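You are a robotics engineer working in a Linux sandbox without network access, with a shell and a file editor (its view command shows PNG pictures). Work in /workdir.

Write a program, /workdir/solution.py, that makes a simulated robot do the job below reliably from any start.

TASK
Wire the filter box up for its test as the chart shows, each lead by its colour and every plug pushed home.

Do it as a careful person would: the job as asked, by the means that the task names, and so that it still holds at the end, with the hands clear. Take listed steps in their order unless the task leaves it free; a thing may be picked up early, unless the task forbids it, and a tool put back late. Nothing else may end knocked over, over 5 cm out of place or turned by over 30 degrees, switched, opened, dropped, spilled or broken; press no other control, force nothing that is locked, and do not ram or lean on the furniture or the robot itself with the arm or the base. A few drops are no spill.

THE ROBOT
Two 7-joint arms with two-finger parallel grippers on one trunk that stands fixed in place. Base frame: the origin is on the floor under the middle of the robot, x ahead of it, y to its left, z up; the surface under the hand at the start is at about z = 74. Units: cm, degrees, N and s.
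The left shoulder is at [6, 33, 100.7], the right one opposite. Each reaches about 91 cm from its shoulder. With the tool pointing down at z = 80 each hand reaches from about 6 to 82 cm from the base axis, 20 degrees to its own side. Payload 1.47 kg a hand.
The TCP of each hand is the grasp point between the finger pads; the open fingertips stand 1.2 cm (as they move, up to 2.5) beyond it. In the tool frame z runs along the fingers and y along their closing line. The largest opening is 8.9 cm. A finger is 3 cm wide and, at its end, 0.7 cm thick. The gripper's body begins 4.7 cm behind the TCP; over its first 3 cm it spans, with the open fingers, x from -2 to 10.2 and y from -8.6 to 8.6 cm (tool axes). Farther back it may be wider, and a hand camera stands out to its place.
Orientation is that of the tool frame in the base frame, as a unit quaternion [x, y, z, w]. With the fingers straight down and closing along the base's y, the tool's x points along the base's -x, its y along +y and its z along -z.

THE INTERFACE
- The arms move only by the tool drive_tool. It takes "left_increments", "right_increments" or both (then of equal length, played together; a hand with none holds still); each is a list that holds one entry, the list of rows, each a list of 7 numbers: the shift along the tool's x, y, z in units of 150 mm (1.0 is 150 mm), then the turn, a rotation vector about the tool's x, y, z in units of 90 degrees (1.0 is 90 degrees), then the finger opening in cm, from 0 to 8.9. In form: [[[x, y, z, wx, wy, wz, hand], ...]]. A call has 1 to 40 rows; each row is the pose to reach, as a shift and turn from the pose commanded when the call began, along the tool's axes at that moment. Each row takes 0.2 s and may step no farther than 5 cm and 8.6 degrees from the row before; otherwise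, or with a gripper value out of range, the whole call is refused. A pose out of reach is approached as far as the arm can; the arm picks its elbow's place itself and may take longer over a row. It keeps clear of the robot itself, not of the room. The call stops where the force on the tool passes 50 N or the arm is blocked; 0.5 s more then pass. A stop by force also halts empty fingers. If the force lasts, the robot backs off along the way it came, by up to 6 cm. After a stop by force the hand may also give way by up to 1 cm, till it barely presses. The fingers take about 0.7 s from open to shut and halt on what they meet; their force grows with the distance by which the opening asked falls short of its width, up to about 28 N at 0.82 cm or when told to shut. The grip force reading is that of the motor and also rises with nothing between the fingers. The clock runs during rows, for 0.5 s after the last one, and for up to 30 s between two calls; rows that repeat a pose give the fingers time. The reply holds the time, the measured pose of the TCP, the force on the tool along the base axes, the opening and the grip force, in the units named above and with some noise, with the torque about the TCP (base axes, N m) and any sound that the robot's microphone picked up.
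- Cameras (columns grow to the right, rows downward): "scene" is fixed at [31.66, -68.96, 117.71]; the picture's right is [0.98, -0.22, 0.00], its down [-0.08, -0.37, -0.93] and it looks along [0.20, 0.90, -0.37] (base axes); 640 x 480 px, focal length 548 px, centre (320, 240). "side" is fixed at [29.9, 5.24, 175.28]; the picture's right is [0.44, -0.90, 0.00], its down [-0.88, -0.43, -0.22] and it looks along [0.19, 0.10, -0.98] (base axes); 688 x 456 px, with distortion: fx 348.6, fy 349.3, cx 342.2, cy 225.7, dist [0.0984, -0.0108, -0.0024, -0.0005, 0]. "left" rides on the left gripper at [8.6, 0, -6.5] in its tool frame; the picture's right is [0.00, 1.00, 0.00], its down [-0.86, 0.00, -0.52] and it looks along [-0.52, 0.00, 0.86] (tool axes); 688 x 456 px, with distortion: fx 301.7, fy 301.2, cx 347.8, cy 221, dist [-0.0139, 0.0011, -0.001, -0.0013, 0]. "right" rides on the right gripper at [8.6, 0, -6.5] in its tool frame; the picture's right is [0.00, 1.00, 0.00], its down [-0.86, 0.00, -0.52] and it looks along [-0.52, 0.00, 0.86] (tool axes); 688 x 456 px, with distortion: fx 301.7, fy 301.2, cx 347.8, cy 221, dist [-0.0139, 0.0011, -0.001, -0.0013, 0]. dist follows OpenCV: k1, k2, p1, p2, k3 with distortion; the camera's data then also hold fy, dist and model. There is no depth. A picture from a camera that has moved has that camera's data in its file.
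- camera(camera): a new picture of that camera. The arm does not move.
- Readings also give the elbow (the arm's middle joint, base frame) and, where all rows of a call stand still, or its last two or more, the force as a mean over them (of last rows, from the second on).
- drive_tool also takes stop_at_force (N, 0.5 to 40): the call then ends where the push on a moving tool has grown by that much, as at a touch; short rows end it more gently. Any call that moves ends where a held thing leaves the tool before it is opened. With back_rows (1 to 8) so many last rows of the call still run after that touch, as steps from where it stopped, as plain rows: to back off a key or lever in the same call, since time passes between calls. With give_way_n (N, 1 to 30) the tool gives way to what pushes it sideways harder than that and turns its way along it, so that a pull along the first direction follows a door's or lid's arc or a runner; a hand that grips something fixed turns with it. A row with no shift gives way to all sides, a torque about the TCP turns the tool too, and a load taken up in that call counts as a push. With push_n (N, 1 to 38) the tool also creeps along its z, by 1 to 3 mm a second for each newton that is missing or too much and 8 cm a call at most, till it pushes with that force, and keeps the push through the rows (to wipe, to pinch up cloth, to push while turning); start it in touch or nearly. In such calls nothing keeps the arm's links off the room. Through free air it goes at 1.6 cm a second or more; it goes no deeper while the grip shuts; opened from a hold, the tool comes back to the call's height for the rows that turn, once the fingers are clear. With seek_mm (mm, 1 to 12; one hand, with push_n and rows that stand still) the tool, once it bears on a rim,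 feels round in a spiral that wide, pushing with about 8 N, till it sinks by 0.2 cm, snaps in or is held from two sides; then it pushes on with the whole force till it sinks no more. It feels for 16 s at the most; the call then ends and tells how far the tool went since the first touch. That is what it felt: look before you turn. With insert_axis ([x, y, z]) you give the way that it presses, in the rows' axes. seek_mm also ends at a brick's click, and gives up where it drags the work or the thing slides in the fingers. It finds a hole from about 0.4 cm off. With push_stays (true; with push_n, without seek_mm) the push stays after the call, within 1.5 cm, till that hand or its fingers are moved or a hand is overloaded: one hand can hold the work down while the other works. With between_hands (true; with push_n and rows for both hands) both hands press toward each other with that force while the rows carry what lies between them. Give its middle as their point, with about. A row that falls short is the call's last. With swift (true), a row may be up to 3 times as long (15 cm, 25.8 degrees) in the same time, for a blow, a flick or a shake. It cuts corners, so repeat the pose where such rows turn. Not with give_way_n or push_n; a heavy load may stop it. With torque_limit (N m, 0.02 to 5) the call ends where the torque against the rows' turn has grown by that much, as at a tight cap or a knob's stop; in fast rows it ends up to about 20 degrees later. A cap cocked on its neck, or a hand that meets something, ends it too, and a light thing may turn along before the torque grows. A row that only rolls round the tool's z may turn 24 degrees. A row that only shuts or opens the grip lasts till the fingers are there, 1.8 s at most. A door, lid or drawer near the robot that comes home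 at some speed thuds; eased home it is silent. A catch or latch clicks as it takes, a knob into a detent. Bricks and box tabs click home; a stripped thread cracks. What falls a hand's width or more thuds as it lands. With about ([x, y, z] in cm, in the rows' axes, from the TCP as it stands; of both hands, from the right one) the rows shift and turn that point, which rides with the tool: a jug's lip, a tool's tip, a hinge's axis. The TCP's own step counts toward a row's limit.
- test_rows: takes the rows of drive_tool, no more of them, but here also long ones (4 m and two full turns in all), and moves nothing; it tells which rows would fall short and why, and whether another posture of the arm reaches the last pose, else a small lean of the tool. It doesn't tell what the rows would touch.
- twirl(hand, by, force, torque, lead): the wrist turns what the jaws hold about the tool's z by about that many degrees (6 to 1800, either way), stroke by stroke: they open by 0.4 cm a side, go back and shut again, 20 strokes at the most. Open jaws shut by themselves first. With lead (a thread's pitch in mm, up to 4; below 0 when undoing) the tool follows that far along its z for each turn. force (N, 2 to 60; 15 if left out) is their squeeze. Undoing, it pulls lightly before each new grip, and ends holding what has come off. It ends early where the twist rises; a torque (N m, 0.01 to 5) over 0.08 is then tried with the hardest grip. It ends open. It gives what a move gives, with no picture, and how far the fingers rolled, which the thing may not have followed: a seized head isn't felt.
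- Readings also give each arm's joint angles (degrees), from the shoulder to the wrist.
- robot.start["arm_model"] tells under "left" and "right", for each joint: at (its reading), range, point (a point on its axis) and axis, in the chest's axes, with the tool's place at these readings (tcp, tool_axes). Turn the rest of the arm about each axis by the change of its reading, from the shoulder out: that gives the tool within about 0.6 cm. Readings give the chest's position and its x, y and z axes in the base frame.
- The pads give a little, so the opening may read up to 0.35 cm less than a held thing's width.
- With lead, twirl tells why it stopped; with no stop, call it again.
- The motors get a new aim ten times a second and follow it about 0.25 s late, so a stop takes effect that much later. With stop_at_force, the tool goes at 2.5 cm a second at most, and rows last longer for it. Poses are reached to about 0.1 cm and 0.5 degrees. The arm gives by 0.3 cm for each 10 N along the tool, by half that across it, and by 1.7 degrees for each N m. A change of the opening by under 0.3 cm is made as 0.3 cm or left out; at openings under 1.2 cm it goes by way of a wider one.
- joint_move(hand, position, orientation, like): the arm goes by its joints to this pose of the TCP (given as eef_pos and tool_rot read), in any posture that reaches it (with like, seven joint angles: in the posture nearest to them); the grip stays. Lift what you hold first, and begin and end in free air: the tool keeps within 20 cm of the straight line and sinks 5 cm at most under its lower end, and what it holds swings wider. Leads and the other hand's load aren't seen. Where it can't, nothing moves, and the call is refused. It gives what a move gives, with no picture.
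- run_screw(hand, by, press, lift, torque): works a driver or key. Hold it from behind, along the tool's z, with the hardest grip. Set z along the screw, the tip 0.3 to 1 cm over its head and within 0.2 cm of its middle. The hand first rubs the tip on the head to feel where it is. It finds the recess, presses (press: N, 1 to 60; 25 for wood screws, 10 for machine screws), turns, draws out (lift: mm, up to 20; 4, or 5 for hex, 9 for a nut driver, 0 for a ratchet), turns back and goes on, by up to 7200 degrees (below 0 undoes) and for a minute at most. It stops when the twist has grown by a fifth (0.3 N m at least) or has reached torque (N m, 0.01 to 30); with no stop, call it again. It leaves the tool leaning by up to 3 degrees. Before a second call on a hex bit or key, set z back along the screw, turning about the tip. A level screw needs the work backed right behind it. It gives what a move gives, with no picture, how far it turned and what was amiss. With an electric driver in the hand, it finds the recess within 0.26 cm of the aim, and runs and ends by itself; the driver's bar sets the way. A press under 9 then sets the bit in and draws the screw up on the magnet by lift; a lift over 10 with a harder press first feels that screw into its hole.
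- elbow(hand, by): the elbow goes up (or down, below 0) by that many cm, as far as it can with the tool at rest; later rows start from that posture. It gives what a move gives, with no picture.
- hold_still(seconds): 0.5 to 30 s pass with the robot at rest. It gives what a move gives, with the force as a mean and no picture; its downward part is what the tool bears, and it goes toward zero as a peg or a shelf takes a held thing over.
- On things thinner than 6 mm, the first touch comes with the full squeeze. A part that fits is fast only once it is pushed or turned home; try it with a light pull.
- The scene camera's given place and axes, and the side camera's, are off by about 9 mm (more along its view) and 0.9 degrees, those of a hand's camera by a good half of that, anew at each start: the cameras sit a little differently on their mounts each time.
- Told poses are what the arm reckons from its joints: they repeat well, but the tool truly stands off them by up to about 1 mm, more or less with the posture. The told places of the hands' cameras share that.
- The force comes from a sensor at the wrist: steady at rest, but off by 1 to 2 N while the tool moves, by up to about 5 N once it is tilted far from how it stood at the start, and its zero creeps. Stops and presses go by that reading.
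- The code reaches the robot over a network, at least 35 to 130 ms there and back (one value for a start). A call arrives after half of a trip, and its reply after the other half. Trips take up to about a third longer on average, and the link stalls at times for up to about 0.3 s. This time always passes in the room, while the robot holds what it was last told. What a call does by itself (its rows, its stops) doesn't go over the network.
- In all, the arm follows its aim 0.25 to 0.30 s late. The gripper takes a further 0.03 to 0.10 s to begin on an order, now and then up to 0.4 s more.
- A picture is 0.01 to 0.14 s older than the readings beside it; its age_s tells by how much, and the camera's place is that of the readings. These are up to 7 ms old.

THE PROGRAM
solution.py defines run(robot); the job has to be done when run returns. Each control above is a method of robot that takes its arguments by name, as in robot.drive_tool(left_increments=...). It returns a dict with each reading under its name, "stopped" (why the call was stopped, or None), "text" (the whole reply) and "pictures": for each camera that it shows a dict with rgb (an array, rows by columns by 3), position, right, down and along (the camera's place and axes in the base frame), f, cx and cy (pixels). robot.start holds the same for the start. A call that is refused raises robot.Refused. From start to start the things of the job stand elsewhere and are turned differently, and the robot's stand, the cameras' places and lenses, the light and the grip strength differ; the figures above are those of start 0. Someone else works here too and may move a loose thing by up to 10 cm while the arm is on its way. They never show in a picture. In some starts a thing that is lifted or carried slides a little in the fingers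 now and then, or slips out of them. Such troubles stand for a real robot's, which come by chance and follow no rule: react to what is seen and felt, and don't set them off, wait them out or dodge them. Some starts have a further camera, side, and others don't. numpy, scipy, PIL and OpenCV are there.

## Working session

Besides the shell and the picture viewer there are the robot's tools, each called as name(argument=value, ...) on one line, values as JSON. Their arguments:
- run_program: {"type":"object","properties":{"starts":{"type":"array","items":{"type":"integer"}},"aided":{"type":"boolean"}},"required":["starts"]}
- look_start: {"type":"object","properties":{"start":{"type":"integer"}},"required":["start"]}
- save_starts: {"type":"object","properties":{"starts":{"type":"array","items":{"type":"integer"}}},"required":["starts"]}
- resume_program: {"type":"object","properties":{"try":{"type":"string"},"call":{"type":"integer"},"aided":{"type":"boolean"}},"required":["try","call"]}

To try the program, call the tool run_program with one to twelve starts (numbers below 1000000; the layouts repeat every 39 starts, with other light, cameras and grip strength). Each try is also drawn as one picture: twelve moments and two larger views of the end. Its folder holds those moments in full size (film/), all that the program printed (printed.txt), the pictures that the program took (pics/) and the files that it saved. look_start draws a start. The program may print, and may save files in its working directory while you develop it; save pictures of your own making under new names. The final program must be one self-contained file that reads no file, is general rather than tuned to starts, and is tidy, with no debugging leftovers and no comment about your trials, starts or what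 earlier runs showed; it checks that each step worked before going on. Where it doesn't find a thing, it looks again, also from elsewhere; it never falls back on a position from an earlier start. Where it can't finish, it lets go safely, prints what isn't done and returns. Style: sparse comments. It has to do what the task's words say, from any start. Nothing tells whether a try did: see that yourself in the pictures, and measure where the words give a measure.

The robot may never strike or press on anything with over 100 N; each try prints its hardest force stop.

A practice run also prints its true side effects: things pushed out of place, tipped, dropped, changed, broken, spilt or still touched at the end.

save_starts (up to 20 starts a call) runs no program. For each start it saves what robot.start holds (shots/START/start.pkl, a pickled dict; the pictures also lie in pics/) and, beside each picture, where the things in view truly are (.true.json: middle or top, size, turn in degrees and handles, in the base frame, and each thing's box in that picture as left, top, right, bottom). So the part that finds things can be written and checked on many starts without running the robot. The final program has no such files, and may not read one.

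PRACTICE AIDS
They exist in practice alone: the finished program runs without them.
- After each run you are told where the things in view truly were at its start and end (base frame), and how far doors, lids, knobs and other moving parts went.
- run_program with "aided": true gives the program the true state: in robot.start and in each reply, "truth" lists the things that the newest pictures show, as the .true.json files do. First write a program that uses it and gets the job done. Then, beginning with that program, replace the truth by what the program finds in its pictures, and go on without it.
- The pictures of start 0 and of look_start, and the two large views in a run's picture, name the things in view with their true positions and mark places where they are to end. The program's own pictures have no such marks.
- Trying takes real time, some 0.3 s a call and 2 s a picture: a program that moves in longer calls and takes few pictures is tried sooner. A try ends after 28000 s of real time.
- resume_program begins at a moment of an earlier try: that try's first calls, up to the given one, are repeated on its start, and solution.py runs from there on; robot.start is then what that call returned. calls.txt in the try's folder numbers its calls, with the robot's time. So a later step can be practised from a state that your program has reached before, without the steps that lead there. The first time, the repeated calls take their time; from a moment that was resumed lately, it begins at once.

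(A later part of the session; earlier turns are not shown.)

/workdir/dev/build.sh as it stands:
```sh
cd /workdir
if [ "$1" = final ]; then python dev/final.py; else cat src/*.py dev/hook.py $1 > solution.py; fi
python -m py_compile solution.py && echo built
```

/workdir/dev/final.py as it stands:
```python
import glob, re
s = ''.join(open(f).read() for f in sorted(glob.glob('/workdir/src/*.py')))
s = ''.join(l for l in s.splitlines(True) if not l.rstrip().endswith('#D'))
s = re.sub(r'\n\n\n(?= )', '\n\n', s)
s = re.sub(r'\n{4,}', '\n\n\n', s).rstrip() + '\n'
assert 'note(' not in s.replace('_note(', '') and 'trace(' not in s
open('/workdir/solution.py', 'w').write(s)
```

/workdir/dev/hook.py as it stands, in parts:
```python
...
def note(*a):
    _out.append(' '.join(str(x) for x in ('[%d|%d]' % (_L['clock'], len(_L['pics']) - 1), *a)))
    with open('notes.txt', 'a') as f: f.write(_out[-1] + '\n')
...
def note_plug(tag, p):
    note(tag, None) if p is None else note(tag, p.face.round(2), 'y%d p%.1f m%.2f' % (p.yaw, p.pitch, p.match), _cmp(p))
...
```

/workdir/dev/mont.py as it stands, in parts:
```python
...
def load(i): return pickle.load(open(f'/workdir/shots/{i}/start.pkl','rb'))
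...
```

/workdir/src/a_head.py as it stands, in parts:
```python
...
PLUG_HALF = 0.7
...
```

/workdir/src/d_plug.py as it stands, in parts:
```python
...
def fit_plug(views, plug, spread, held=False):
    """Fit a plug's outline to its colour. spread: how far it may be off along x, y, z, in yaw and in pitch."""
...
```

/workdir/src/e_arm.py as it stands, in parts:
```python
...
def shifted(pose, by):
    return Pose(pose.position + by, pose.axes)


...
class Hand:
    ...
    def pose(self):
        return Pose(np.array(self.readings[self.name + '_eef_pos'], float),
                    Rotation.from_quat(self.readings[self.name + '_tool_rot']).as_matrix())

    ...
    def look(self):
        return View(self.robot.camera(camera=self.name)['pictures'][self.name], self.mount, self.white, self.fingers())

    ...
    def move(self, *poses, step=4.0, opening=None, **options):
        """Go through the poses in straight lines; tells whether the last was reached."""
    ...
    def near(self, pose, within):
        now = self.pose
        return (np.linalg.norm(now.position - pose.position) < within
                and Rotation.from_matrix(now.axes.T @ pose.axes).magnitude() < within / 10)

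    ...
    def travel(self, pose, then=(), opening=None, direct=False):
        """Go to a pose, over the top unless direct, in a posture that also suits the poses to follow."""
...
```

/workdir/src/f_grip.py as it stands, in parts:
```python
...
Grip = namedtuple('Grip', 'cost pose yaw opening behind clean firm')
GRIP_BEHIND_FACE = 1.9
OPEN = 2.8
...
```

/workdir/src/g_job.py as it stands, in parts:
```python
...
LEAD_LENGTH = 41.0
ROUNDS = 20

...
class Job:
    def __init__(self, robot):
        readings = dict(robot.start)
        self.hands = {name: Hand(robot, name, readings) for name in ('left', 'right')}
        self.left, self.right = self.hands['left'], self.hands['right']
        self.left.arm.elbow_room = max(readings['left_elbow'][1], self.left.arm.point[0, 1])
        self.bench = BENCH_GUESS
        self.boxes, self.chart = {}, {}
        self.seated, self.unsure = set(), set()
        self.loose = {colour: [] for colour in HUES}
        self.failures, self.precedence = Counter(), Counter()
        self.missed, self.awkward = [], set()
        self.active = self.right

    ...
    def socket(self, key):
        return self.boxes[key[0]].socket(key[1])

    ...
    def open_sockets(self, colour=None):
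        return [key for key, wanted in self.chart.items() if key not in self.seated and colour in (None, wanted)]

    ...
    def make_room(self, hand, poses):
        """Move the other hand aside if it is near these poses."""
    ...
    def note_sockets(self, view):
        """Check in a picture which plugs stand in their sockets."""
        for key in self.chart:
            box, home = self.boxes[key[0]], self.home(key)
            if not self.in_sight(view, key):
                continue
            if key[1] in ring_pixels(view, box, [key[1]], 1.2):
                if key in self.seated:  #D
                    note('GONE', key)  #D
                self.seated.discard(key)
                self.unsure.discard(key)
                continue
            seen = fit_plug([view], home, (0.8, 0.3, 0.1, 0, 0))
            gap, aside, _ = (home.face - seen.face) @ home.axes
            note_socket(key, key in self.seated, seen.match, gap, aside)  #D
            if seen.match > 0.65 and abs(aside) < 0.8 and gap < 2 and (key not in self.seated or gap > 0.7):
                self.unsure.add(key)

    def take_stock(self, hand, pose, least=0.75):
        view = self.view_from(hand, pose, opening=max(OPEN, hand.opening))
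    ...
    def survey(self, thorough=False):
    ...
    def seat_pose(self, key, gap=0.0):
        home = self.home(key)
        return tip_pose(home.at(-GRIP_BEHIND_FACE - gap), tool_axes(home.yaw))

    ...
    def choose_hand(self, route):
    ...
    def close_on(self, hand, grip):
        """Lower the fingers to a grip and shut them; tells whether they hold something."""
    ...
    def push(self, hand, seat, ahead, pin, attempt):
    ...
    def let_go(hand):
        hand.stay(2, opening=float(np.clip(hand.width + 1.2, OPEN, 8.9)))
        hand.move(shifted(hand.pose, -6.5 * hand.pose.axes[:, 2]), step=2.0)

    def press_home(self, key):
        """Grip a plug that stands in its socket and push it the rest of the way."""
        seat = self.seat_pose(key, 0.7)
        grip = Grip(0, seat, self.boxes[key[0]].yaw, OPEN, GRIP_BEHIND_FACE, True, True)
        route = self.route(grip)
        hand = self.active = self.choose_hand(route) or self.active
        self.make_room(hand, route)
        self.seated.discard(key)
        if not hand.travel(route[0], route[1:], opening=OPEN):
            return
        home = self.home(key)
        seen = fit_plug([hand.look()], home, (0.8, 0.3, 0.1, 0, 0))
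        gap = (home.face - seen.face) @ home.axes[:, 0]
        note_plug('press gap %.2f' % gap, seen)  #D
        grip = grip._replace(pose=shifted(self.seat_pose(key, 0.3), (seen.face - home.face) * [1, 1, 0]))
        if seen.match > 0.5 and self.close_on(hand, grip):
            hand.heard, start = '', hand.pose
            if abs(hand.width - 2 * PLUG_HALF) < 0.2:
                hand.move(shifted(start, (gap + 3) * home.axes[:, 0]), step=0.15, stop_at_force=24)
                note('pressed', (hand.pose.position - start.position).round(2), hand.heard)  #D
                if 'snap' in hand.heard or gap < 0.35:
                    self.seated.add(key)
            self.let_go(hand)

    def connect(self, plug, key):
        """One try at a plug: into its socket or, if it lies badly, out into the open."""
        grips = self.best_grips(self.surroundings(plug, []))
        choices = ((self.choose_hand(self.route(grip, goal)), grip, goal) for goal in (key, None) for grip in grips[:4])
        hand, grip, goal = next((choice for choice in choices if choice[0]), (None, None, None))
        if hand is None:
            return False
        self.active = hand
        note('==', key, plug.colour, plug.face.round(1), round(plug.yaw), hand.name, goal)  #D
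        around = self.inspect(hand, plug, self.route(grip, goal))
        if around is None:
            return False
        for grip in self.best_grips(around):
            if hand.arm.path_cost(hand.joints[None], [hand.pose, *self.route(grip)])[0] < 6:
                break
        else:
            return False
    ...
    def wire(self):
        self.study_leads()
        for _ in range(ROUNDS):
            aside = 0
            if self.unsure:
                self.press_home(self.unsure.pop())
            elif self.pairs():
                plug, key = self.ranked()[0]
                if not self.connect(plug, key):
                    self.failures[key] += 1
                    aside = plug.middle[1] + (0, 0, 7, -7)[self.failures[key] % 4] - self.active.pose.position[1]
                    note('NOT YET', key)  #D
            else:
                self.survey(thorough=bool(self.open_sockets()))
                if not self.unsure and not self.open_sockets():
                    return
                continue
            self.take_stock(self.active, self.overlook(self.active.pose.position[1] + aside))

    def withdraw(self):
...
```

View /workdir/runs/017_start11/film.png

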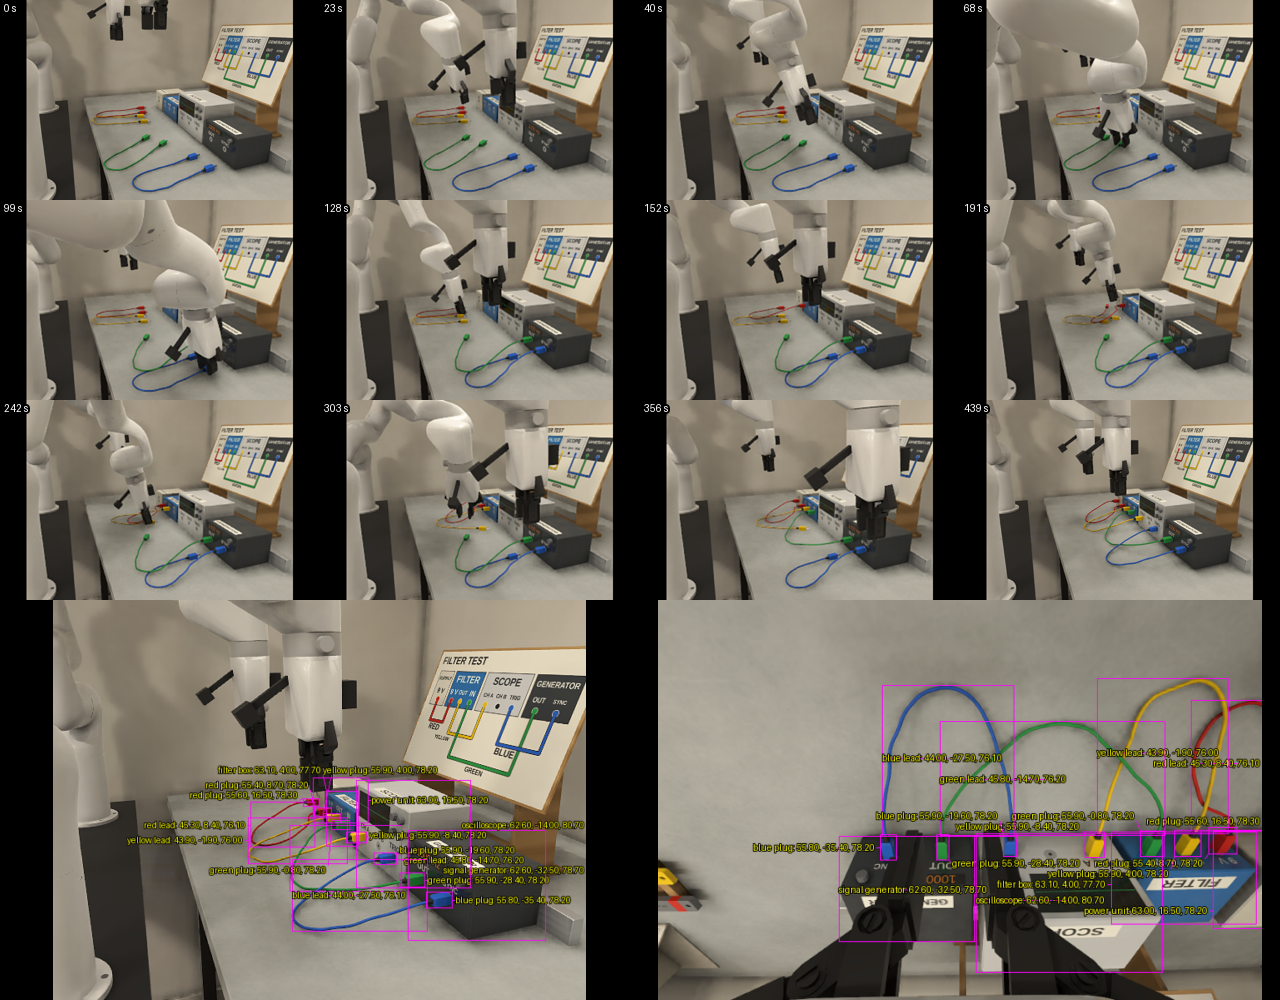

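```bash
cd /workdir; ls runs/017_start11/pics | tail -5; cat dev/hook.py; cat runs/017_start11/printed.txt | tail -30
```

```text
304_right.png
307_right.json
307_right.png
309_left.json
309_left.png


# ---- development hooks
import pickle as _pk, time as _tm, traceback as _tb
_L = {'pics': [], 'truth': None, 'clock': 0}
np.set_printoptions(precision=2, suppress=True, linewidth=200, legacy='1.25')
_TN={'supply':'power unit','filter':'filter box','scope':'oscilloscope','generator':'signal generator'}
_out = []
def note(*a):
    _out.append(' '.join(str(x) for x in ('[%d|%d]' % (_L['clock'], len(_L['pics']) - 1), *a)))
    with open('notes.txt', 'a') as f: f.write(_out[-1] + '\n')
def note_socket(key, seated, match, gap, aside): note('sock', key, seated, 'm%.2f gap %.2f aside %.2f' % (match, gap, aside))
def note_grip(S, g):
    note('grip c%.1f turn %d open %.1f behind %.1f clean %d firm %d' % (g.cost, g.yaw - S.plug.yaw, g.opening, g.behind, g.clean, g.firm))
    if g.cost > 0.3:
        im = np.full(S.maps['own'].shape + (3,), 255, np.uint8)
        for n, c in (('leads', (200, 200, 120)), ('cord', (120, 220, 120)), ('raised', (0, 0, 255)), ('plugs', (90, 90, 90)), ('own', (0, 140, 0))):
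            im[S.maps[n] < 0.01] = c
        im = cv2.resize(im, (456, 456), interpolation=0); k = 456 / len(S.maps['own'])
        tip = g.pose.position + FINGER_REACH * g.pose.axes[:, 2]
        for c in S.cells(S.fingertips(tip[None], g.yaw, g.opening)[0]): cv2.circle(im, tuple(int(k * (v + 0.5)) for v in c), 1, (255, 0, 0), -1)
        cv2.imwrite('map%d.png' % (len(_L['pics']) - 1), im)
def trace(hand, reply):
    _L['clock'] = reply['clock']
    x = [l[:170] for l in reply['text'].split('\n') if not l.startswith(('left_', 'right_', 'left j', 'right j', 'chest', 'clock')) and l.strip() and not l.startswith(('heard: snap', 'stopped in row', 'stops so far')) or 'stopped' in l and 'as much as was asked' not in l]
    if hand.name == 'left' and reply['left_elbow'][1] > hand.arm.elbow_room + 1: x.append('ELBOW %.1f > %.1f' % (reply['left_elbow'][1], hand.arm.elbow_room))
    if x: note('  >', hand.name[0], ' / '.join(x))
def _tplugs(col):
    out = []
    for t in _L['truth'] or []:
        if t['name'] == col + ' plug' and 'yaw' in t:
            ax = frame(t['yaw'] + 90); p = Plug(col, np.array(t['centre']) + (1.4 if col == 'red' else 1.2) * ax[:, 0], ax); p.tilt = t.get('tilt'); out.append(p)
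    return out
def _cmp(p):
    T = _tplugs(p.colour)
    if not T: return ''
    t = min(T, key=lambda t: np.linalg.norm(t.middle - p.middle))
    return 'err %s %d tilt %s' % (((p.face - t.face) @ t.axes).round(2), wrap(p.yaw - t.yaw), t.tilt)
def note_plug(tag, p):
    note(tag, None) if p is None else note(tag, p.face.round(2), 'y%d p%.1f m%.2f' % (p.yaw, p.pitch, p.match), _cmp(p))
def note_loose(job):
    note('loose', ' '.join('%s(%.0f,%.0f,%d)' % (c[0], *p.face[:2], p.yaw) for c in HUES for p in job.loose[c]))
def note_boxes(job, only=None):
    for n, b in job.boxes.items():
        if only not in (None, n): continue
        e = ''
        for t in _L['truth'] or []:
            if t['name'] == _TN[n]:
                yaw = t['yaw'] + 90; f = np.array(t['centre']) - (6.0 if t['size'][1] < 12.5 else 5.55) * heading(yaw)
                e = 'err %s %.1f' % ((b.front - f)[:2].round(2), b.yaw - yaw)
        note('box', n, b.front.round(2), round(b.yaw, 1), e)
_look = Hand.look
def _look2(self):
    r = self.robot.camera(camera=self.name); p = dict(r['pictures'][self.name])
    _L['truth'] = r.get('truth')
    for t in _L['truth'] or []:
        if 'lead' in t['name'] and 'centre' in t:
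            o = _L.setdefault('was', {}).get(t['name'])
            if o and np.linalg.norm(np.subtract(o['centre'], t['centre'])) > 2.0 and t['name'].split()[0] != _L.get('colour'):
                note('TRUTH lead', t['name'], np.subtract(t['centre'], o['centre']).round(1))
            _L['was'][t['name']] = t
        if 'plug' not in t['name'] and 'lead' not in t['name'] and 'centre' in t:
            o = _L.setdefault('was', {}).get(t['name'])
            if o and (np.linalg.norm(np.subtract(o['centre'], t['centre'])) > 0.35 or abs(o.get('yaw', 0) - t.get('yaw', 0)) > 1.5):
                note('TRUTH moved', t['name'], np.subtract(t['centre'], o['centre']).round(1), o.get('yaw'), t.get('yaw'))
            _L['was'][t['name']] = t
    v = View(p, self.mount, self.white, self.fingers())
    p.pop('rgb'); p.update(cam=self.name, truth=_L['truth'], pose=tuple(self.pose), mount=self.mount, white=self.white, w=self.width)
    _L['pics'].append(p)
    return v
Hand.look = _look2
_connect = Job.connect
def _connect2(self, plug, key):
    _L['colour'] = plug.colour
    return _connect(self, plug, key)
Job.connect = _connect2
_run = run
def run(robot):
    t0 = _tm.time()
    try: _run(robot)
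    except Exception: note(_tb.format_exc()); print(_tb.format_exc()[-600:])
    _pk.dump(_L['pics'], open('log.pkl', 'wb')); print('END', {w: sum(w in l for l in _out) for w in ('==', 'drag ', 'left the tool', 'TRUTH moved', 'pop', 'press gap', 'no hole', 'put back', 'regrip', 'leant', 'blocked', 'swing', 'lost box', 'BOX MOVED', 'GONE', 'seek') if any(w in l for l in _out)})
END {'==': 10, 'drag ': 3, 'regrip': 1, 'seek': 2}
```

```bash
cd /workdir; python -c "
import cv2,numpy as np
a=cv2.imread('runs/017_start11/pics/309_left.png'); b=cv2.imread('runs/017_start11/pics/304_right.png')
a=cv2.resize(a[20:330,120:560],None,fx=2,fy=2,interpolation=cv2.INTER_CUBIC)
cv2.imwrite('tmp/v.png',a)
"; python - <<'E'
import pickle,glob
L=pickle.load(open('/workdir/runs/017_start11/log.pkl','rb'))
for i,p in enumerate(L):
    for t in p['truth'] or []:
        if t['name']=='red plug' and t['centre'][2]>77.5 and abs(t['centre'][1]-8.8)<1 and t['centre'][0]>54: print(i,t['centre'],t.get('yaw'),t.get('tilt'))
E
```

```text
29 [55.7, 8.9, 78.2] -90.0 90
30 [55.7, 8.9, 78.2] -90.0 90
31 [55.7, 8.9, 78.2] -90.0 90
32 [55.7, 8.9, 78.2] -90.0 90
33 [55.5, 8.8, 78.3] -88.0 88
34 [55.5, 8.8, 78.3] -88.0 88
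35 [55.5, 8.8, 78.3] -88.0 88
36 [55.5, 8.8, 78.3] -88.0 88
37 [55.5, 8.8, 78.3] -88.0 88
38 [55.5, 8.8, 78.3] -88.0 88
39 [55.5, 8.8, 78.2] -89.0 89
40 [55.5, 8.8, 78.2] -89.0 89
41 [55.5, 8.8, 78.2] -89.0 89
42 [55.4, 8.7, 78.2] -86.0 91
43 [55.4, 8.7, 78.2] -86.0 91
44 [55.4, 8.7, 78.2] -86.0 91
45 [55.4, 8.7, 78.2] -87.0 91
46 [55.4, 8.8, 78.2] -87.0 91
47 [55.4, 8.8, 78.2] -87.0 91
48 [55.4, 8.8, 78.2] -87.0 91
49 [55.4, 8.8, 78.2] -87.0 91
50 [55.4, 8.8, 78.2] -87.0 91
51 [55.4, 8.8, 78.2] -87.0 91
52 [55.4, 8.7, 78.2] -87.0 91
53 [55.4, 8.7, 78.2] -87.0 91
54 [55.4, 8.7, 78.2] -87.0 91
55 [55.4, 8.7, 78.2] -87.0 91
56 [55.4, 8.7, 78.2] -87.0 91
57 [55.4, 8.7, 78.2] -87.0 91
58 [55.4, 8.7, 78.2] -87.0 91
59 [55.4, 8.7, 78.2] -87.0 91
60 [55.4, 8.7, 78.2] -87.0 91
61 [55.4, 8.7, 78.2] -87.0 91
62 [55.4, 8.7, 78.2] -87.0 91
63 [55.4, 8.7, 78.2] -87.0 91
64 [55.4, 8.7, 78.2] -87.0 91
```

View /workdir/tmp/v.png

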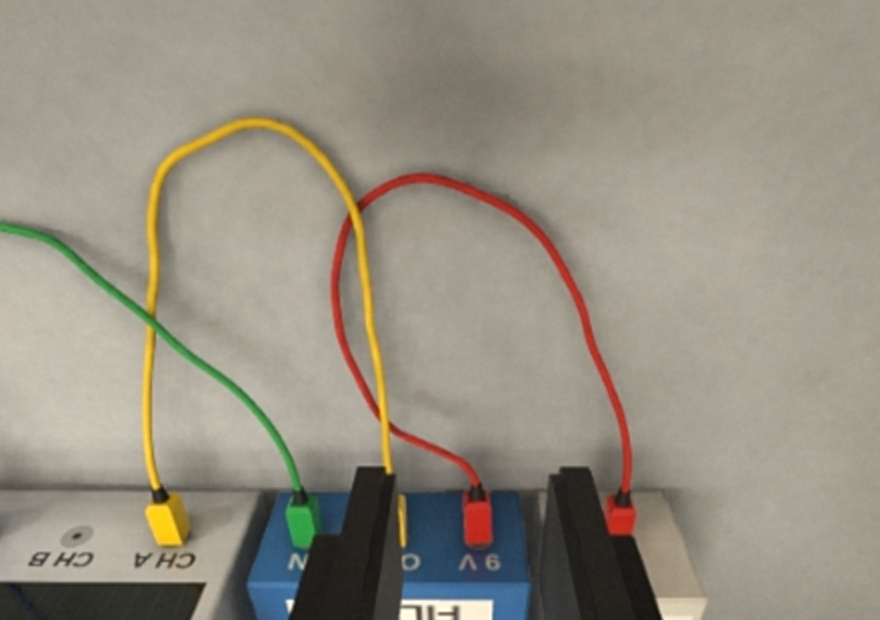

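```bash
cd /workdir; cat > dev/creep.py <<'E'
import pickle,glob,sys,numpy as np,os
for d in sorted(sum([glob.glob('/workdir/runs/%s_*'%r) for r in sys.argv[1:]],[])):
    if not os.path.exists(d+'/log.pkl'): continue
    L=pickle.load(open(d+'/log.pkl','rb'))
    fx=None
    hist={}
    for i,p in enumerate(L):
        for t in p['truth'] or []:
            if t['name']=='filter box' and fx is None: fx=t['centre'][0]-6.1
    if fx is None: continue
    for i,p in enumerate(L):
        for t in p['truth'] or []:
            if t['name'].endswith(' plug') and abs(t['centre'][2]-78.2)<0.4 and t['centre'][0]>fx-2.2:
                k=next((k for k in hist if k[0]==t['name'] and abs(k[1]-t['centre'][1])<1),(t['name'],t['centre'][1]))
                g=round(fx-t['centre'][0]-(1.3 if 'red' in t['name'] else 1.1),1)
                h=hist.setdefault(k,[])
                if not h or h[-1][1]!=g: h.append((i,g,t.get('yaw')))
    print(os.path.basename(d),' '.join('%s%s'%(k[0][0],[(i,g) for i,g,y in h] if len(h)>1 else '%.1f'%h[0][1]) for k,h in hist.items()))
E
python dev/creep.py 013 014 015 017
```

```text
013_start0 g-0.1 y0.0 r-0.1 r0.4 y-0.1 g-0.1 b-0.1 b0.0
013_start1 b0.0 b[(24, -0.1), (29, 0.0), (30, -0.1)] g-0.1 y-0.1 y-0.1 r-0.1 r0.1 g-0.1
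013_start2 b0.0 y-0.1 g-0.1 y[(34, 0.0), (39, -0.1)] r-0.1 r-0.0
013_start3 b0.7 y[(25, -0.1), (54, 0.0)] y-0.1 r[(35, -0.1), (40, -0.0)] r0.7 g-0.1 b[(50, 0.0), (54, 0.1)] g0.7
014_start2 b-0.1 y-0.1 g[(27, -0.1), (35, 0.0)] y-0.1 r-0.1 r-0.0
014_start3 b0.7 y0.0 y-0.1 r-0.1 r0.7 g-0.1 b-0.1 g0.7
014_start5 b-0.1 y0.0 y[(28, 0.0), (32, -0.1)] r-0.1 r0.5 b-0.1 g-0.1 g-0.1
014_start6 b-0.1 y-0.1 y-0.1 r-0.1 r-0.0 g-0.1 g-0.1 b0.0
014_start7 b0.0 g[(23, -0.1), (27, 0.0)] y0.0 r-0.1 r-0.0 y-0.1 g-0.1 b0.0
014_start8 g-0.1 b-0.1 y-0.1 r-0.1 g-0.1 b-0.1 y-0.1
015_start10 g-0.1 b0.0 y0.0 y-0.1 r-0.1 r-0.1 g-0.1 b-0.1
015_start11 g-0.1 b0.0 y-0.1 g-0.1 r-0.0 b-0.1 y-0.1
015_start12 g0.7 y-0.1 r-0.1 r0.1 g-0.1 y0.0 b0.0
015_start14 b-0.1 g-0.1 y-0.1 r-0.1 r-0.1 g-0.1 b-0.1 y0.0
015_start15 b0.4 y-0.1 r-0.1 r-0.0 g-0.1 y0.0 g[(43, 0.1), (52, 0.2)] b0.0
015_start2 b-0.1 y0.0 g-0.1 y-0.1 r-0.1 r-0.0 b-0.1 g-0.1
015_start8 g0.0 b-0.1 y0.0 y-0.1 r-0.0 g-0.1 b-0.1
015_start9 b0.0 b[(23, -0.1), (35, 0.0), (55, 0.1), (61, 0.3), (91, 0.2), (92, 0.1), (93, 0.0)] g-0.1 y[(31, 0.0), (35, 0.2), (65, 0.4), (69, 0.5)] y[(39, 0.0), (43, -0.1)] r-0.1
017_start11 g-0.1 b0.0 r[(29, -0.1), (33, 0.1), (42, 0.2)] y[(39, 0.0), (52, -0.1)] r-0.0 g-0.1 b-0.1 y-0.1
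017_start16 b0.8 r0.0 y-0.1 g-0.1 y0.0 g0.2 b-0.1
017_start17 b[(23, 0.0), (53, -0.1)] y-0.1 r-0.1 r0.5 y-0.1 g-0.1 g-0.1 b-0.1
017_start2 b0.0 g-0.1 b-0.1 y0.0 g-0.1 y[(43, 0.0), (47, -0.1)] r-0.1 r-0.0
017_start20 g-0.1 b0.0 b0.0 y0.0 g-0.1 y-0.1 r-0.1
017_start22 r0.2 y-0.1 r-0.1 y-0.1 g-0.1 b0.0 g-0.1 b0.0
017_start26 b0.0 g-0.1 b0.0 r-0.1 r-0.1 y-0.1 y0.0 g-0.1
017_start9 b-0.1 b0.0 g-0.1 r-0.1 y0.0 g-0.1 y-0.1
```

```bash
cd /workdir; cp -r src tmp/src_v3; python - <<'E'
p='src/g_job.py'; s=open(p).read()
s=s.replace("""        self.seated, self.unsure = set(), set()
""","""        self.seated, self.unsure, self.stirred = set(), set(), set()
""")
s=s.replace("""        self.active = hand
        note('==',""","""        self.active, self.stirred = hand, set(self.seated)
        note('==',""")
old=s[s.index("    def press_home(self, key):"):s.index("    def connect(self, plug, key):")]
new='''    def press_home(self, key):
        """Grip a plug that stands in its socket and push it as far as it goes."""
        grip = Grip(0, self.seat_pose(key, 0.7), self.boxes[key[0]].yaw, OPEN, GRIP_BEHIND_FACE, True, True)
        route = self.route(grip)
        hand = self.active = self.choose_hand(route) or self.active
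        self.make_room(hand, route)
        if not hand.travel(route[0], route[1:], opening=OPEN, direct=hand.near(route[0], 8)):
            return
        home = self.home(key)
        seen = fit_plug([hand.look()], home, (0.8, 0.3, 0.1, 0, 0))
        gap = (home.face - seen.face) @ home.axes[:, 0]
        note_plug('press gap %.2f' % gap, seen)  #D
        grip = grip._replace(pose=shifted(self.seat_pose(key, 0.3), (seen.face - home.face) * [1, 1, 0]))
        if seen.match > 0.5 and self.close_on(hand, grip):
            hand.heard, start = '', hand.pose
            if abs(hand.width - 2 * PLUG_HALF) < 0.2:
                hand.move(shifted(start, (gap + 3) * home.axes[:, 0]), step=0.15, stop_at_force=24)
                note('pressed', (hand.pose.position - start.position).round(2), hand.heard, hand.force)  #D
                if 'snap' in hand.heard or gap < 0.35:
                    self.seated.add(key)
            self.let_go(hand)

'''
s=s.replace(old,new)
s=s.replace("""            if seen.match > 0.65 and abs(aside) < 0.8 and gap < 2 and (key not in self.seated or gap > 0.7):
                self.unsure.add(key)
""","""            if seen.match > 0.65 and abs(aside) < 0.8 and gap < 2 and (key not in self.seated or gap > 0.7):
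                self.seated.discard(key)
                self.unsure.add(key)
""")
s=s.replace("""            else:
                self.survey(thorough=bool(self.open_sockets()))
                if not self.unsure and not self.open_sockets():
                    return
                continue
""","""            elif self.stirred and not self.open_sockets():
                # Handling the other leads can work a plug loose, so each gets a last push.
                for key in sorted(self.stirred, key=lambda key: self.socket(key)[1]):
                    self.press_home(key)
                self.stirred = set()
                continue
            else:
                self.survey(thorough=bool(self.open_sockets()))
                if not self.open_sockets() and not self.stirred:
                    return
                continue
""")
open(p,'w').write(s)
E
grep -n "def best_grips" -A45 src/g_job.py | head -60; cat src/b_view.py src/d_plug.py
```

```text
346:    def best_grips(self, around):
347-        """For each heading of the fingers, the best grip that keeps clear of the boxes."""
348-        best = {}
349-        for grip in around.grips(self.missed)[:1500]:
350-            if grip.yaw not in best and self.clear_of_boxes(grip.pose):
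351-                best[grip.yaw] = grip
352-        return list(best.values())
353-
354-    # ---- taking a plug
355-
356-    def inspect(self, hand, plug, route):
357-        """Look at a plug from just above; returns its surroundings, or None if it is not there."""
358-        self.make_room(hand, route)
359-        if not hand.travel(route[0], route[1:], opening=OPEN):
360-            return None
361-        views = [hand.look()]
362-        self.note_plugs(views[0], plug.middle, 14, 14)
363-        seen = min(self.loose[plug.colour], key=lambda other: np.linalg.norm(other.middle - plug.middle), default=None)
364-        note_plug('hover', seen)  #D
365-        if seen is None or np.linalg.norm(seen.middle - plug.middle) > 2 or abs(wrap(seen.yaw - plug.yaw)) > 20:
366-            return None
367-        around = self.surroundings(seen, views)
368-        if not any(grip.firm and grip.cost < 0.5 for grip in self.best_grips(around)):
369-            hover = hand.pose
370-            for aside in (-8, 8):
371-                place = np.array([min(seen.middle[0] + 3, self.panel_x - 3), seen.middle[1] + aside, self.bench + 19])
372-                views.append(self.view_from(hand, Pose(place, tool_axes(np.clip(seen.yaw, -15, 15), 0))))
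373-            if not hand.travel(hover, route[1:]):
374-                return None
375-            views = [view for view in views if view]
376-            solid = fit_plug([view for view in views if view.sees(seen.part(BODY))], seen, (1, 1, 1, 10, 15))
377-            note_plug('solid', solid)  #D
378-            if solid.match > 0.7 and len(views) > 1:
379-                self.loose[plug.colour][self.loose[plug.colour].index(seen)] = seen = solid
380-            around = self.surroundings(seen, views)
381-        return around
382-
383-    def close_on(self, hand, grip):
384-        """Lower the fingers to a grip and shut them; tells whether they hold something."""
385-        start = shifted(grip.pose, -6 * grip.pose.axes[:, 2])
386-        hand.move(start, opening=grip.opening)
387-        hand.move(grip.pose, step=0.45, stop_at_force=6)
388-        note('down', (hand.pose.position - grip.pose.position).round(2), hand.force)  #D
389-        if hand.near(grip.pose, 0.3):
390-            hand.stay(3, opening=0.0)
391-            if hand.width > 0.12:
# ---------------------------------------------------------------- pictures

class View:
    """A hand camera's picture; mount corrects its told place (shift and turn in the camera's axes)."""

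    def __init__(self, picture, mount, white=None, fingers=()):
        self.rgb = np.asarray(picture['rgb'], np.float32)
        u, _, v = np.linalg.svd(np.array([picture[k] for k in ('right', 'down', 'along')], float).T)
        self.told = u @ v, np.array(picture['position'], float)
        self.focal = np.array([picture['f'], picture.get('fy', picture['f'])], float)
        self.centre = np.array([picture['cx'], picture['cy']], float)
        self.dist = np.array(picture.get('dist', np.zeros(5)), float)
        self.white = white
        self.masks = {}
        self.remount(mount)
        self.blind = self.covered(fingers)

    def remount(self, mount):
        axes, place = self.told
        self.axes = axes @ Rotation.from_rotvec(mount[3:], degrees=True).as_matrix()
        self.place = place + axes @ mount[:3]

    def distort(self, x, y):
        k1, k2, p1, p2, k3 = self.dist
        r2 = np.minimum(x * x + y * y, 4.0)
        s = 1 + r2 * (k1 + r2 * (k2 + r2 * k3))
        return np.stack([x * s + 2 * p1 * x * y + p2 * (r2 + 2 * x * x),
                         y * s + 2 * p2 * x * y + p1 * (r2 + 2 * y * y)], -1)

    def project(self, points):
        local = (np.asarray(points, float) - self.place) @ self.axes
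        depth = np.maximum(local[..., 2], 0.5)
        x, y = np.clip(local[..., 0] / depth, -9, 9), np.clip(local[..., 1] / depth, -9, 9)
        return self.distort(x, y) * self.focal + self.centre

    def ray(self, pixel):
        seen = (np.asarray(pixel, float) - self.centre) / self.focal
        ideal = seen - (self.distort(seen[..., 0], seen[..., 1]) - seen)
        return np.concatenate([ideal, np.ones_like(ideal[..., :1])], -1) @ self.axes.T

    def hit(self, pixel, z):
        ray = self.ray(pixel)
        return self.place + ray * (z - self.place[2]) / np.minimum(ray[..., 2:], -1e-3)

    def scale(self, points):
        return self.focal[0] / np.linalg.norm(points - self.place, axis=-1)

    def shows(self, points, margin=6):
        pixel = self.project(points)
        return np.all((pixel > margin) & (pixel < np.array(self.rgb.shape[1::-1]) - margin), -1)

    def sees(self, points, margin=6):
        """Whether all the points are in the picture and clear of the fingers."""
        return self.shows(points, margin).all() and not self.sample(self.blind.astype(np.uint8), points[None]).any()

    def sample(self, image, points, outside=0):
        pixel = self.project(points).astype(np.float32)
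        return cv2.remap(image, pixel[..., 0], pixel[..., 1], cv2.INTER_LINEAR, borderValue=(outside,) * 4)

    def outline(self, points):
        return cv2.convexHull(self.project(points).astype(np.float32))[:, 0]

    def covered(self, solids):
        mask = np.zeros(self.rgb.shape[:2], np.uint8)
        for points in solids:
            cv2.fillConvexPoly(mask, np.round(self.outline(points)).astype(np.int32), 1)
        return mask > 0

    def mask(self, colour):
        """How far each pixel has that colour, 0 to 1, passing one half at the true edge."""
        if not self.masks:
            image = cv2.GaussianBlur(self.rgb / self.white.astype(np.float32), (0, 0), 0.6)
            hue, saturation, value = cv2.split(cv2.cvtColor(image, cv2.COLOR_RGB2HSV))
            for name, own in HUES.items():
                chroma = saturation * value * (np.abs(wrap(hue - own)) < 20)
                strong = chroma * (saturation > 0.33) * (np.abs(wrap(hue - own)) < 12) * (chroma > 0.07)
                peak = cv2.dilate(strong.astype(np.float32), np.ones((5, 5), np.uint8))
                share = np.where(peak > 0, chroma / np.maximum(peak, 1e-3), 0)
                self.masks[name] = np.clip(2 * share - 0.5, 0, 1).astype(np.float32)
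            self.shade = value
        return self.masks[colour]

    def others(self, colour):
        if (colour, 'not') not in self.masks:
            rest = np.max([self.mask(name) for name in HUES if name != colour], 0)
            self.masks[colour, 'not'] = cv2.dilate(rest, np.ones((3, 3), np.uint8))
        return self.masks[colour, 'not']

    def leads(self, plugs, blue_box):
        """One layer for each colour, without those plugs; not a number where the picture cannot tell."""
        grown = (BODY + [1.5, 0, 0]) * [1.12, 1.25, 1.25] - [1.5, 0, 0]
        layers = [self.mask(colour) * ~self.covered([plug.part(grown) for plug in plugs if plug.colour == colour])
                  for colour in HUES]
        layers = cv2.dilate(np.dstack(layers).astype(np.float32), np.ones((3, 3), np.uint8))
        layers[self.blind] = np.nan
        layers[self.covered([blue_box.corners(0.4)]), list(HUES).index('blue')] = np.nan
        return layers


def grid(centre, across, down, width, height, step):
    """Points on a rectangle in space, as rows by columns by 3."""
    columns, rows = (np.arange(-round(n / 2 / step), round(n / 2 / step) + 1) * step for n in (width, height))
    return centre + columns[None, :, None] * across + rows[:, None, None] * down


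def block(centre, axes, xs, ys, zs):
    return centre + np.array(list(itertools.product(xs, ys, zs))) @ axes.T


def peak_offset(before, at, after):
    return 0.5 * (before - after) / min(before - 2 * at + after, -1e-9)


# ---------------------------------------------------------------- plugs

def rod(*sections):
    """Points of a round part along a plug's axis, from (distance ahead of the body's front, radius) pairs."""
    turn = np.radians(np.arange(0, 360, 30))
    return np.array([[x, r * np.cos(a), r * np.sin(a)] for x, r in sections for a in turn])


BODY = np.array([[x, y * r, z * r] for x, r in ((0, PLUG_HALF), (-2.6, PLUG_HALF), (-3.0, 0.5))
                 for y in (-1, 1) for z in (-1, 1)])
BOOT = rod((-3.0, 0.42), (-3.8, 0.28))
STUB = rod((-3.8, 0.2), (-4.8, 0.2))
PIN = rod((0.0, 0.2), (1.4, 0.2))
CORD = rod((-4.4, 0.3), (-7.0, 0.9))


class Plug:
    """A plug; face is the middle of its body's front, and the pin points along the first of its axes."""

    def __init__(self, colour, face, axes, match=0.0):
        self.colour, self.face, self.axes, self.match = colour, np.array(face, float), axes, match
        self.yaw = np.degrees(np.arctan2(axes[1, 0], axes[0, 0]))
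        self.pitch = np.degrees(np.arcsin(axes[2, 0]))
        self.middle = self.at(-1.5)

    def at(self, ahead):
        return self.face + ahead * self.axes[:, 0]

    def part(self, points):
        return self.face + points @ self.axes.T

    def moved(self, change):
        """Shifted along its own axes, then turned about its middle by yaw and pitch."""
        axes = self.axes @ frame(change[3], change[4])
        return Plug(self.colour, self.middle + self.axes @ change[:3] + 1.5 * axes[:, 0], axes)


def inside(outline, pixels, edge=2.0):
    """How far each pixel is inside a convex outline, 0 to 1 across an edge that many pixels wide."""
    edges = np.roll(outline, -1, 0) - outline
    normals = edges[:, ::-1] * [1, -1] / np.maximum(np.linalg.norm(edges, axis=1, keepdims=True), 1e-6)
    return np.clip(0.5 - (pixels @ normals.T - np.sum(normals * outline, 1)).max(1) / edge, 0, 1)


def silhouette(view, plug, pixels, edge=2.0):
    body, boot, stub = (inside(view.outline(plug.part(part)), pixels, edge) for part in (BODY, BOOT, STUB))
    if (view.place - plug.at(-3.0)) @ plug.axes[:, 0] < 0:
        return np.maximum(np.minimum(body, 1 - boot), stub)
    return np.maximum(body, np.minimum(stub, 1 - boot))


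def evidence(view, plug, margin, spacing):
    """Pixels round a plug, how far they have its colour, and their weight: none where another lead may hide it."""
    outline = view.outline(plug.part(np.r_[BODY, BOOT]))
    scale = view.scale(plug.middle)
    low = np.maximum(outline.min(0) - margin * scale, 0).astype(int)
    high = np.minimum(outline.max(0) + margin * scale, view.rgb.shape[1::-1]).astype(int)
    stride = int(spacing * scale) + 1
    rows, columns = (a.ravel() for a in np.mgrid[low[1]:high[1]:stride, low[0]:high[0]:stride])
    weight = np.clip(1 - 2 * view.others(plug.colour)[rows, columns], 0, 1)
    return np.c_[columns, rows].astype(float), view.mask(plug.colour)[rows, columns], weight


class Sighting:
    """A plug's colour in one picture, near a first guess; softness widens the edges for a coarse fit."""

    def __init__(self, view, guess, softness, spacing, held):
        self.view, self.edge = view, max(2.0, softness * view.scale(guess.middle))
        self.pixels, self.seen, weight = evidence(view, guess, 0.5 + softness, spacing)
        self.weight = np.maximum(weight, held) * (inside(view.outline(guess.part(CORD)), self.pixels) < 0.5)
        self.amount = self.seen.sum()

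    def errors(self, plug):
        return 4 * self.weight * (silhouette(self.view, plug, self.pixels, self.edge) - self.seen) / self.amount ** 0.25

    def match(self, plug):
        model = silhouette(self.view, plug, self.pixels)
        near = inside(self.view.outline(plug.part((BODY + [1.5, 0, 0]) * [1.25, 1.5, 1.5] - [1.5, 0, 0])), self.pixels)
        return float(self.weight @ np.minimum(model, self.seen)
                     / max(self.weight @ np.maximum(model, self.seen * near), 0.6 * model.sum(), 1))


def fit_plug(views, plug, spread, held=False):
    """Fit a plug's outline to its colour. spread: how far it may be off along x, y, z, in yaw and in pitch."""
    spread = np.array(spread, float)
    probes = np.diag([0.004, 0.004, 0.004, 0.12, 0.12])[spread > 0]
    change = np.zeros(5)
    for softness, spacing in ((0.5, 0.12), (0.15, 0.06), (0.0, 0.035)):
        sightings = [Sighting(view, plug.moved(change), softness, spacing, held) for view in views]
        sightings = [sighting for sighting in sightings if sighting.amount > 12]
        if not sightings:
            return Plug(plug.colour, plug.face, plug.axes)

        def errors(trial):
            moved = plug.moved(trial)
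            return np.concatenate([s.errors(moved) for s in sightings] + [trial[spread > 0] / spread[spread > 0]])

        for _ in range(6):
            base = errors(change)
            slopes = np.array([errors(change + probe) - base for probe in probes]).T
            steps = np.linalg.lstsq(slopes, -base, rcond=None)[0]
            change = min((change + stretch * steps @ probes for stretch in (0.5, 1.2, 3)),
                         key=lambda trial: np.sum(errors(trial) ** 2))
            if np.abs(steps).max() < 1 + 8 * softness:
                break
    plug = plug.moved(change)
    plug.match = np.mean([sighting.match(plug) for sighting in sightings])
    return plug


def boot_darkness(view, plug):
    line = plug.at(-3.2)[None, None] + np.array([0, -0.15, -0.3])[None, :, None] * plug.axes[:, 0] + 0.1 * UP
    ahead = plug.at(0.4) + np.array([-0.5, 0.5])[None, :, None] * plug.axes[:, 1] + 0.3 * UP
    return 1 - float(np.median(view.sample(view.shade, line)) / max(view.sample(view.shade, ahead).max(), 1e-3))


def cord_shows(view, plug):
    behind = grid(plug.at(-5.2) - 0.2 * UP, plug.axes[:, 1], plug.axes[:, 0], 1.6, 1.6, 0.1)
    return float(view.sample(view.mask(plug.colour), behind).max(1).mean())


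def find_plugs(view, colour, centre, depth, width, hidden, least):
    """Plugs of a colour that lie on the bench in an area; hidden marks pixels to leave out."""
    points = grid(centre, heading(90), heading(0), width + 4, depth + 4, 0.1)
    own, other = (cv2.GaussianBlur(view.sample(mask * ~hidden, points), (0, 0), 5.5)
                  for mask in (view.mask(colour), view.others(colour)))
    dense = cv2.GaussianBlur((own + 0.7 * other) * np.minimum(own / 0.35, 1), (0, 0), 3)
    tops = (dense == cv2.dilate(dense, np.ones((15, 15), np.uint8))) & (dense > 0.55)
    peaks = np.argwhere(tops[20:-20, 20:-20]) + 20
    plugs = []
    for row, column in sorted(peaks, key=lambda peak: -dense[tuple(peak)])[:6]:
        middle = points[row, column]
        if not view.shows(middle, 14) or any(np.linalg.norm(middle - plug.middle) < 1.6 for plug in plugs):
            continue
        guesses = [Plug(colour, middle + 1.45 * heading(yaw), frame(yaw)) for yaw in range(0, 360, 15)]
        pixels, seen, weight = evidence(view, guesses[0].moved([1, 0, 0, 0, 0]), 2.5, 0.12)
        first = min(guesses, key=lambda plug: weight @ (silhouette(view, plug, pixels) - seen) ** 2)
        fits = [fit_plug([view], first.moved([0, 0, 0, turn, 0]), (2, 2, 0, 60, 0)) for turn in (0, 180)]
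        best = max(fits, key=lambda plug: plug.match + 0.3 * boot_darkness(view, plug) + 0.2 * cord_shows(view, plug)
                   + 0.05 * plug.axes[0, 0])
        whole = view.shows(best.part(BODY), 2).all()
        if best.match > least and whole and all(np.linalg.norm(best.middle - plug.middle) > 1.2 for plug in plugs):
            plugs.append(best)
    return plugs
```

```bash
cd /workdir; sed -i 's/direct=hand.near(route\[0\], 8)/direct=hand.near(route[0], 10)/; s/^ROUNDS = 20/ROUNDS = 26/' src/g_job.py; bash dev/build.sh; python -c "import solution"; cat dev/n.sh
```

```text
built
# usage: n.sh RUN t0 t1
awk -F'[][|]' -v a=$2 -v b=$3 '$2>=a && $2<=b' /workdir/runs/$1/notes.txt | grep -v -E "${4:-sock |rank|hands|  > l the left tool went|  > r the right tool went|down |held |carry True|hole |mouth }" | cut -c1-${5:-170}
```

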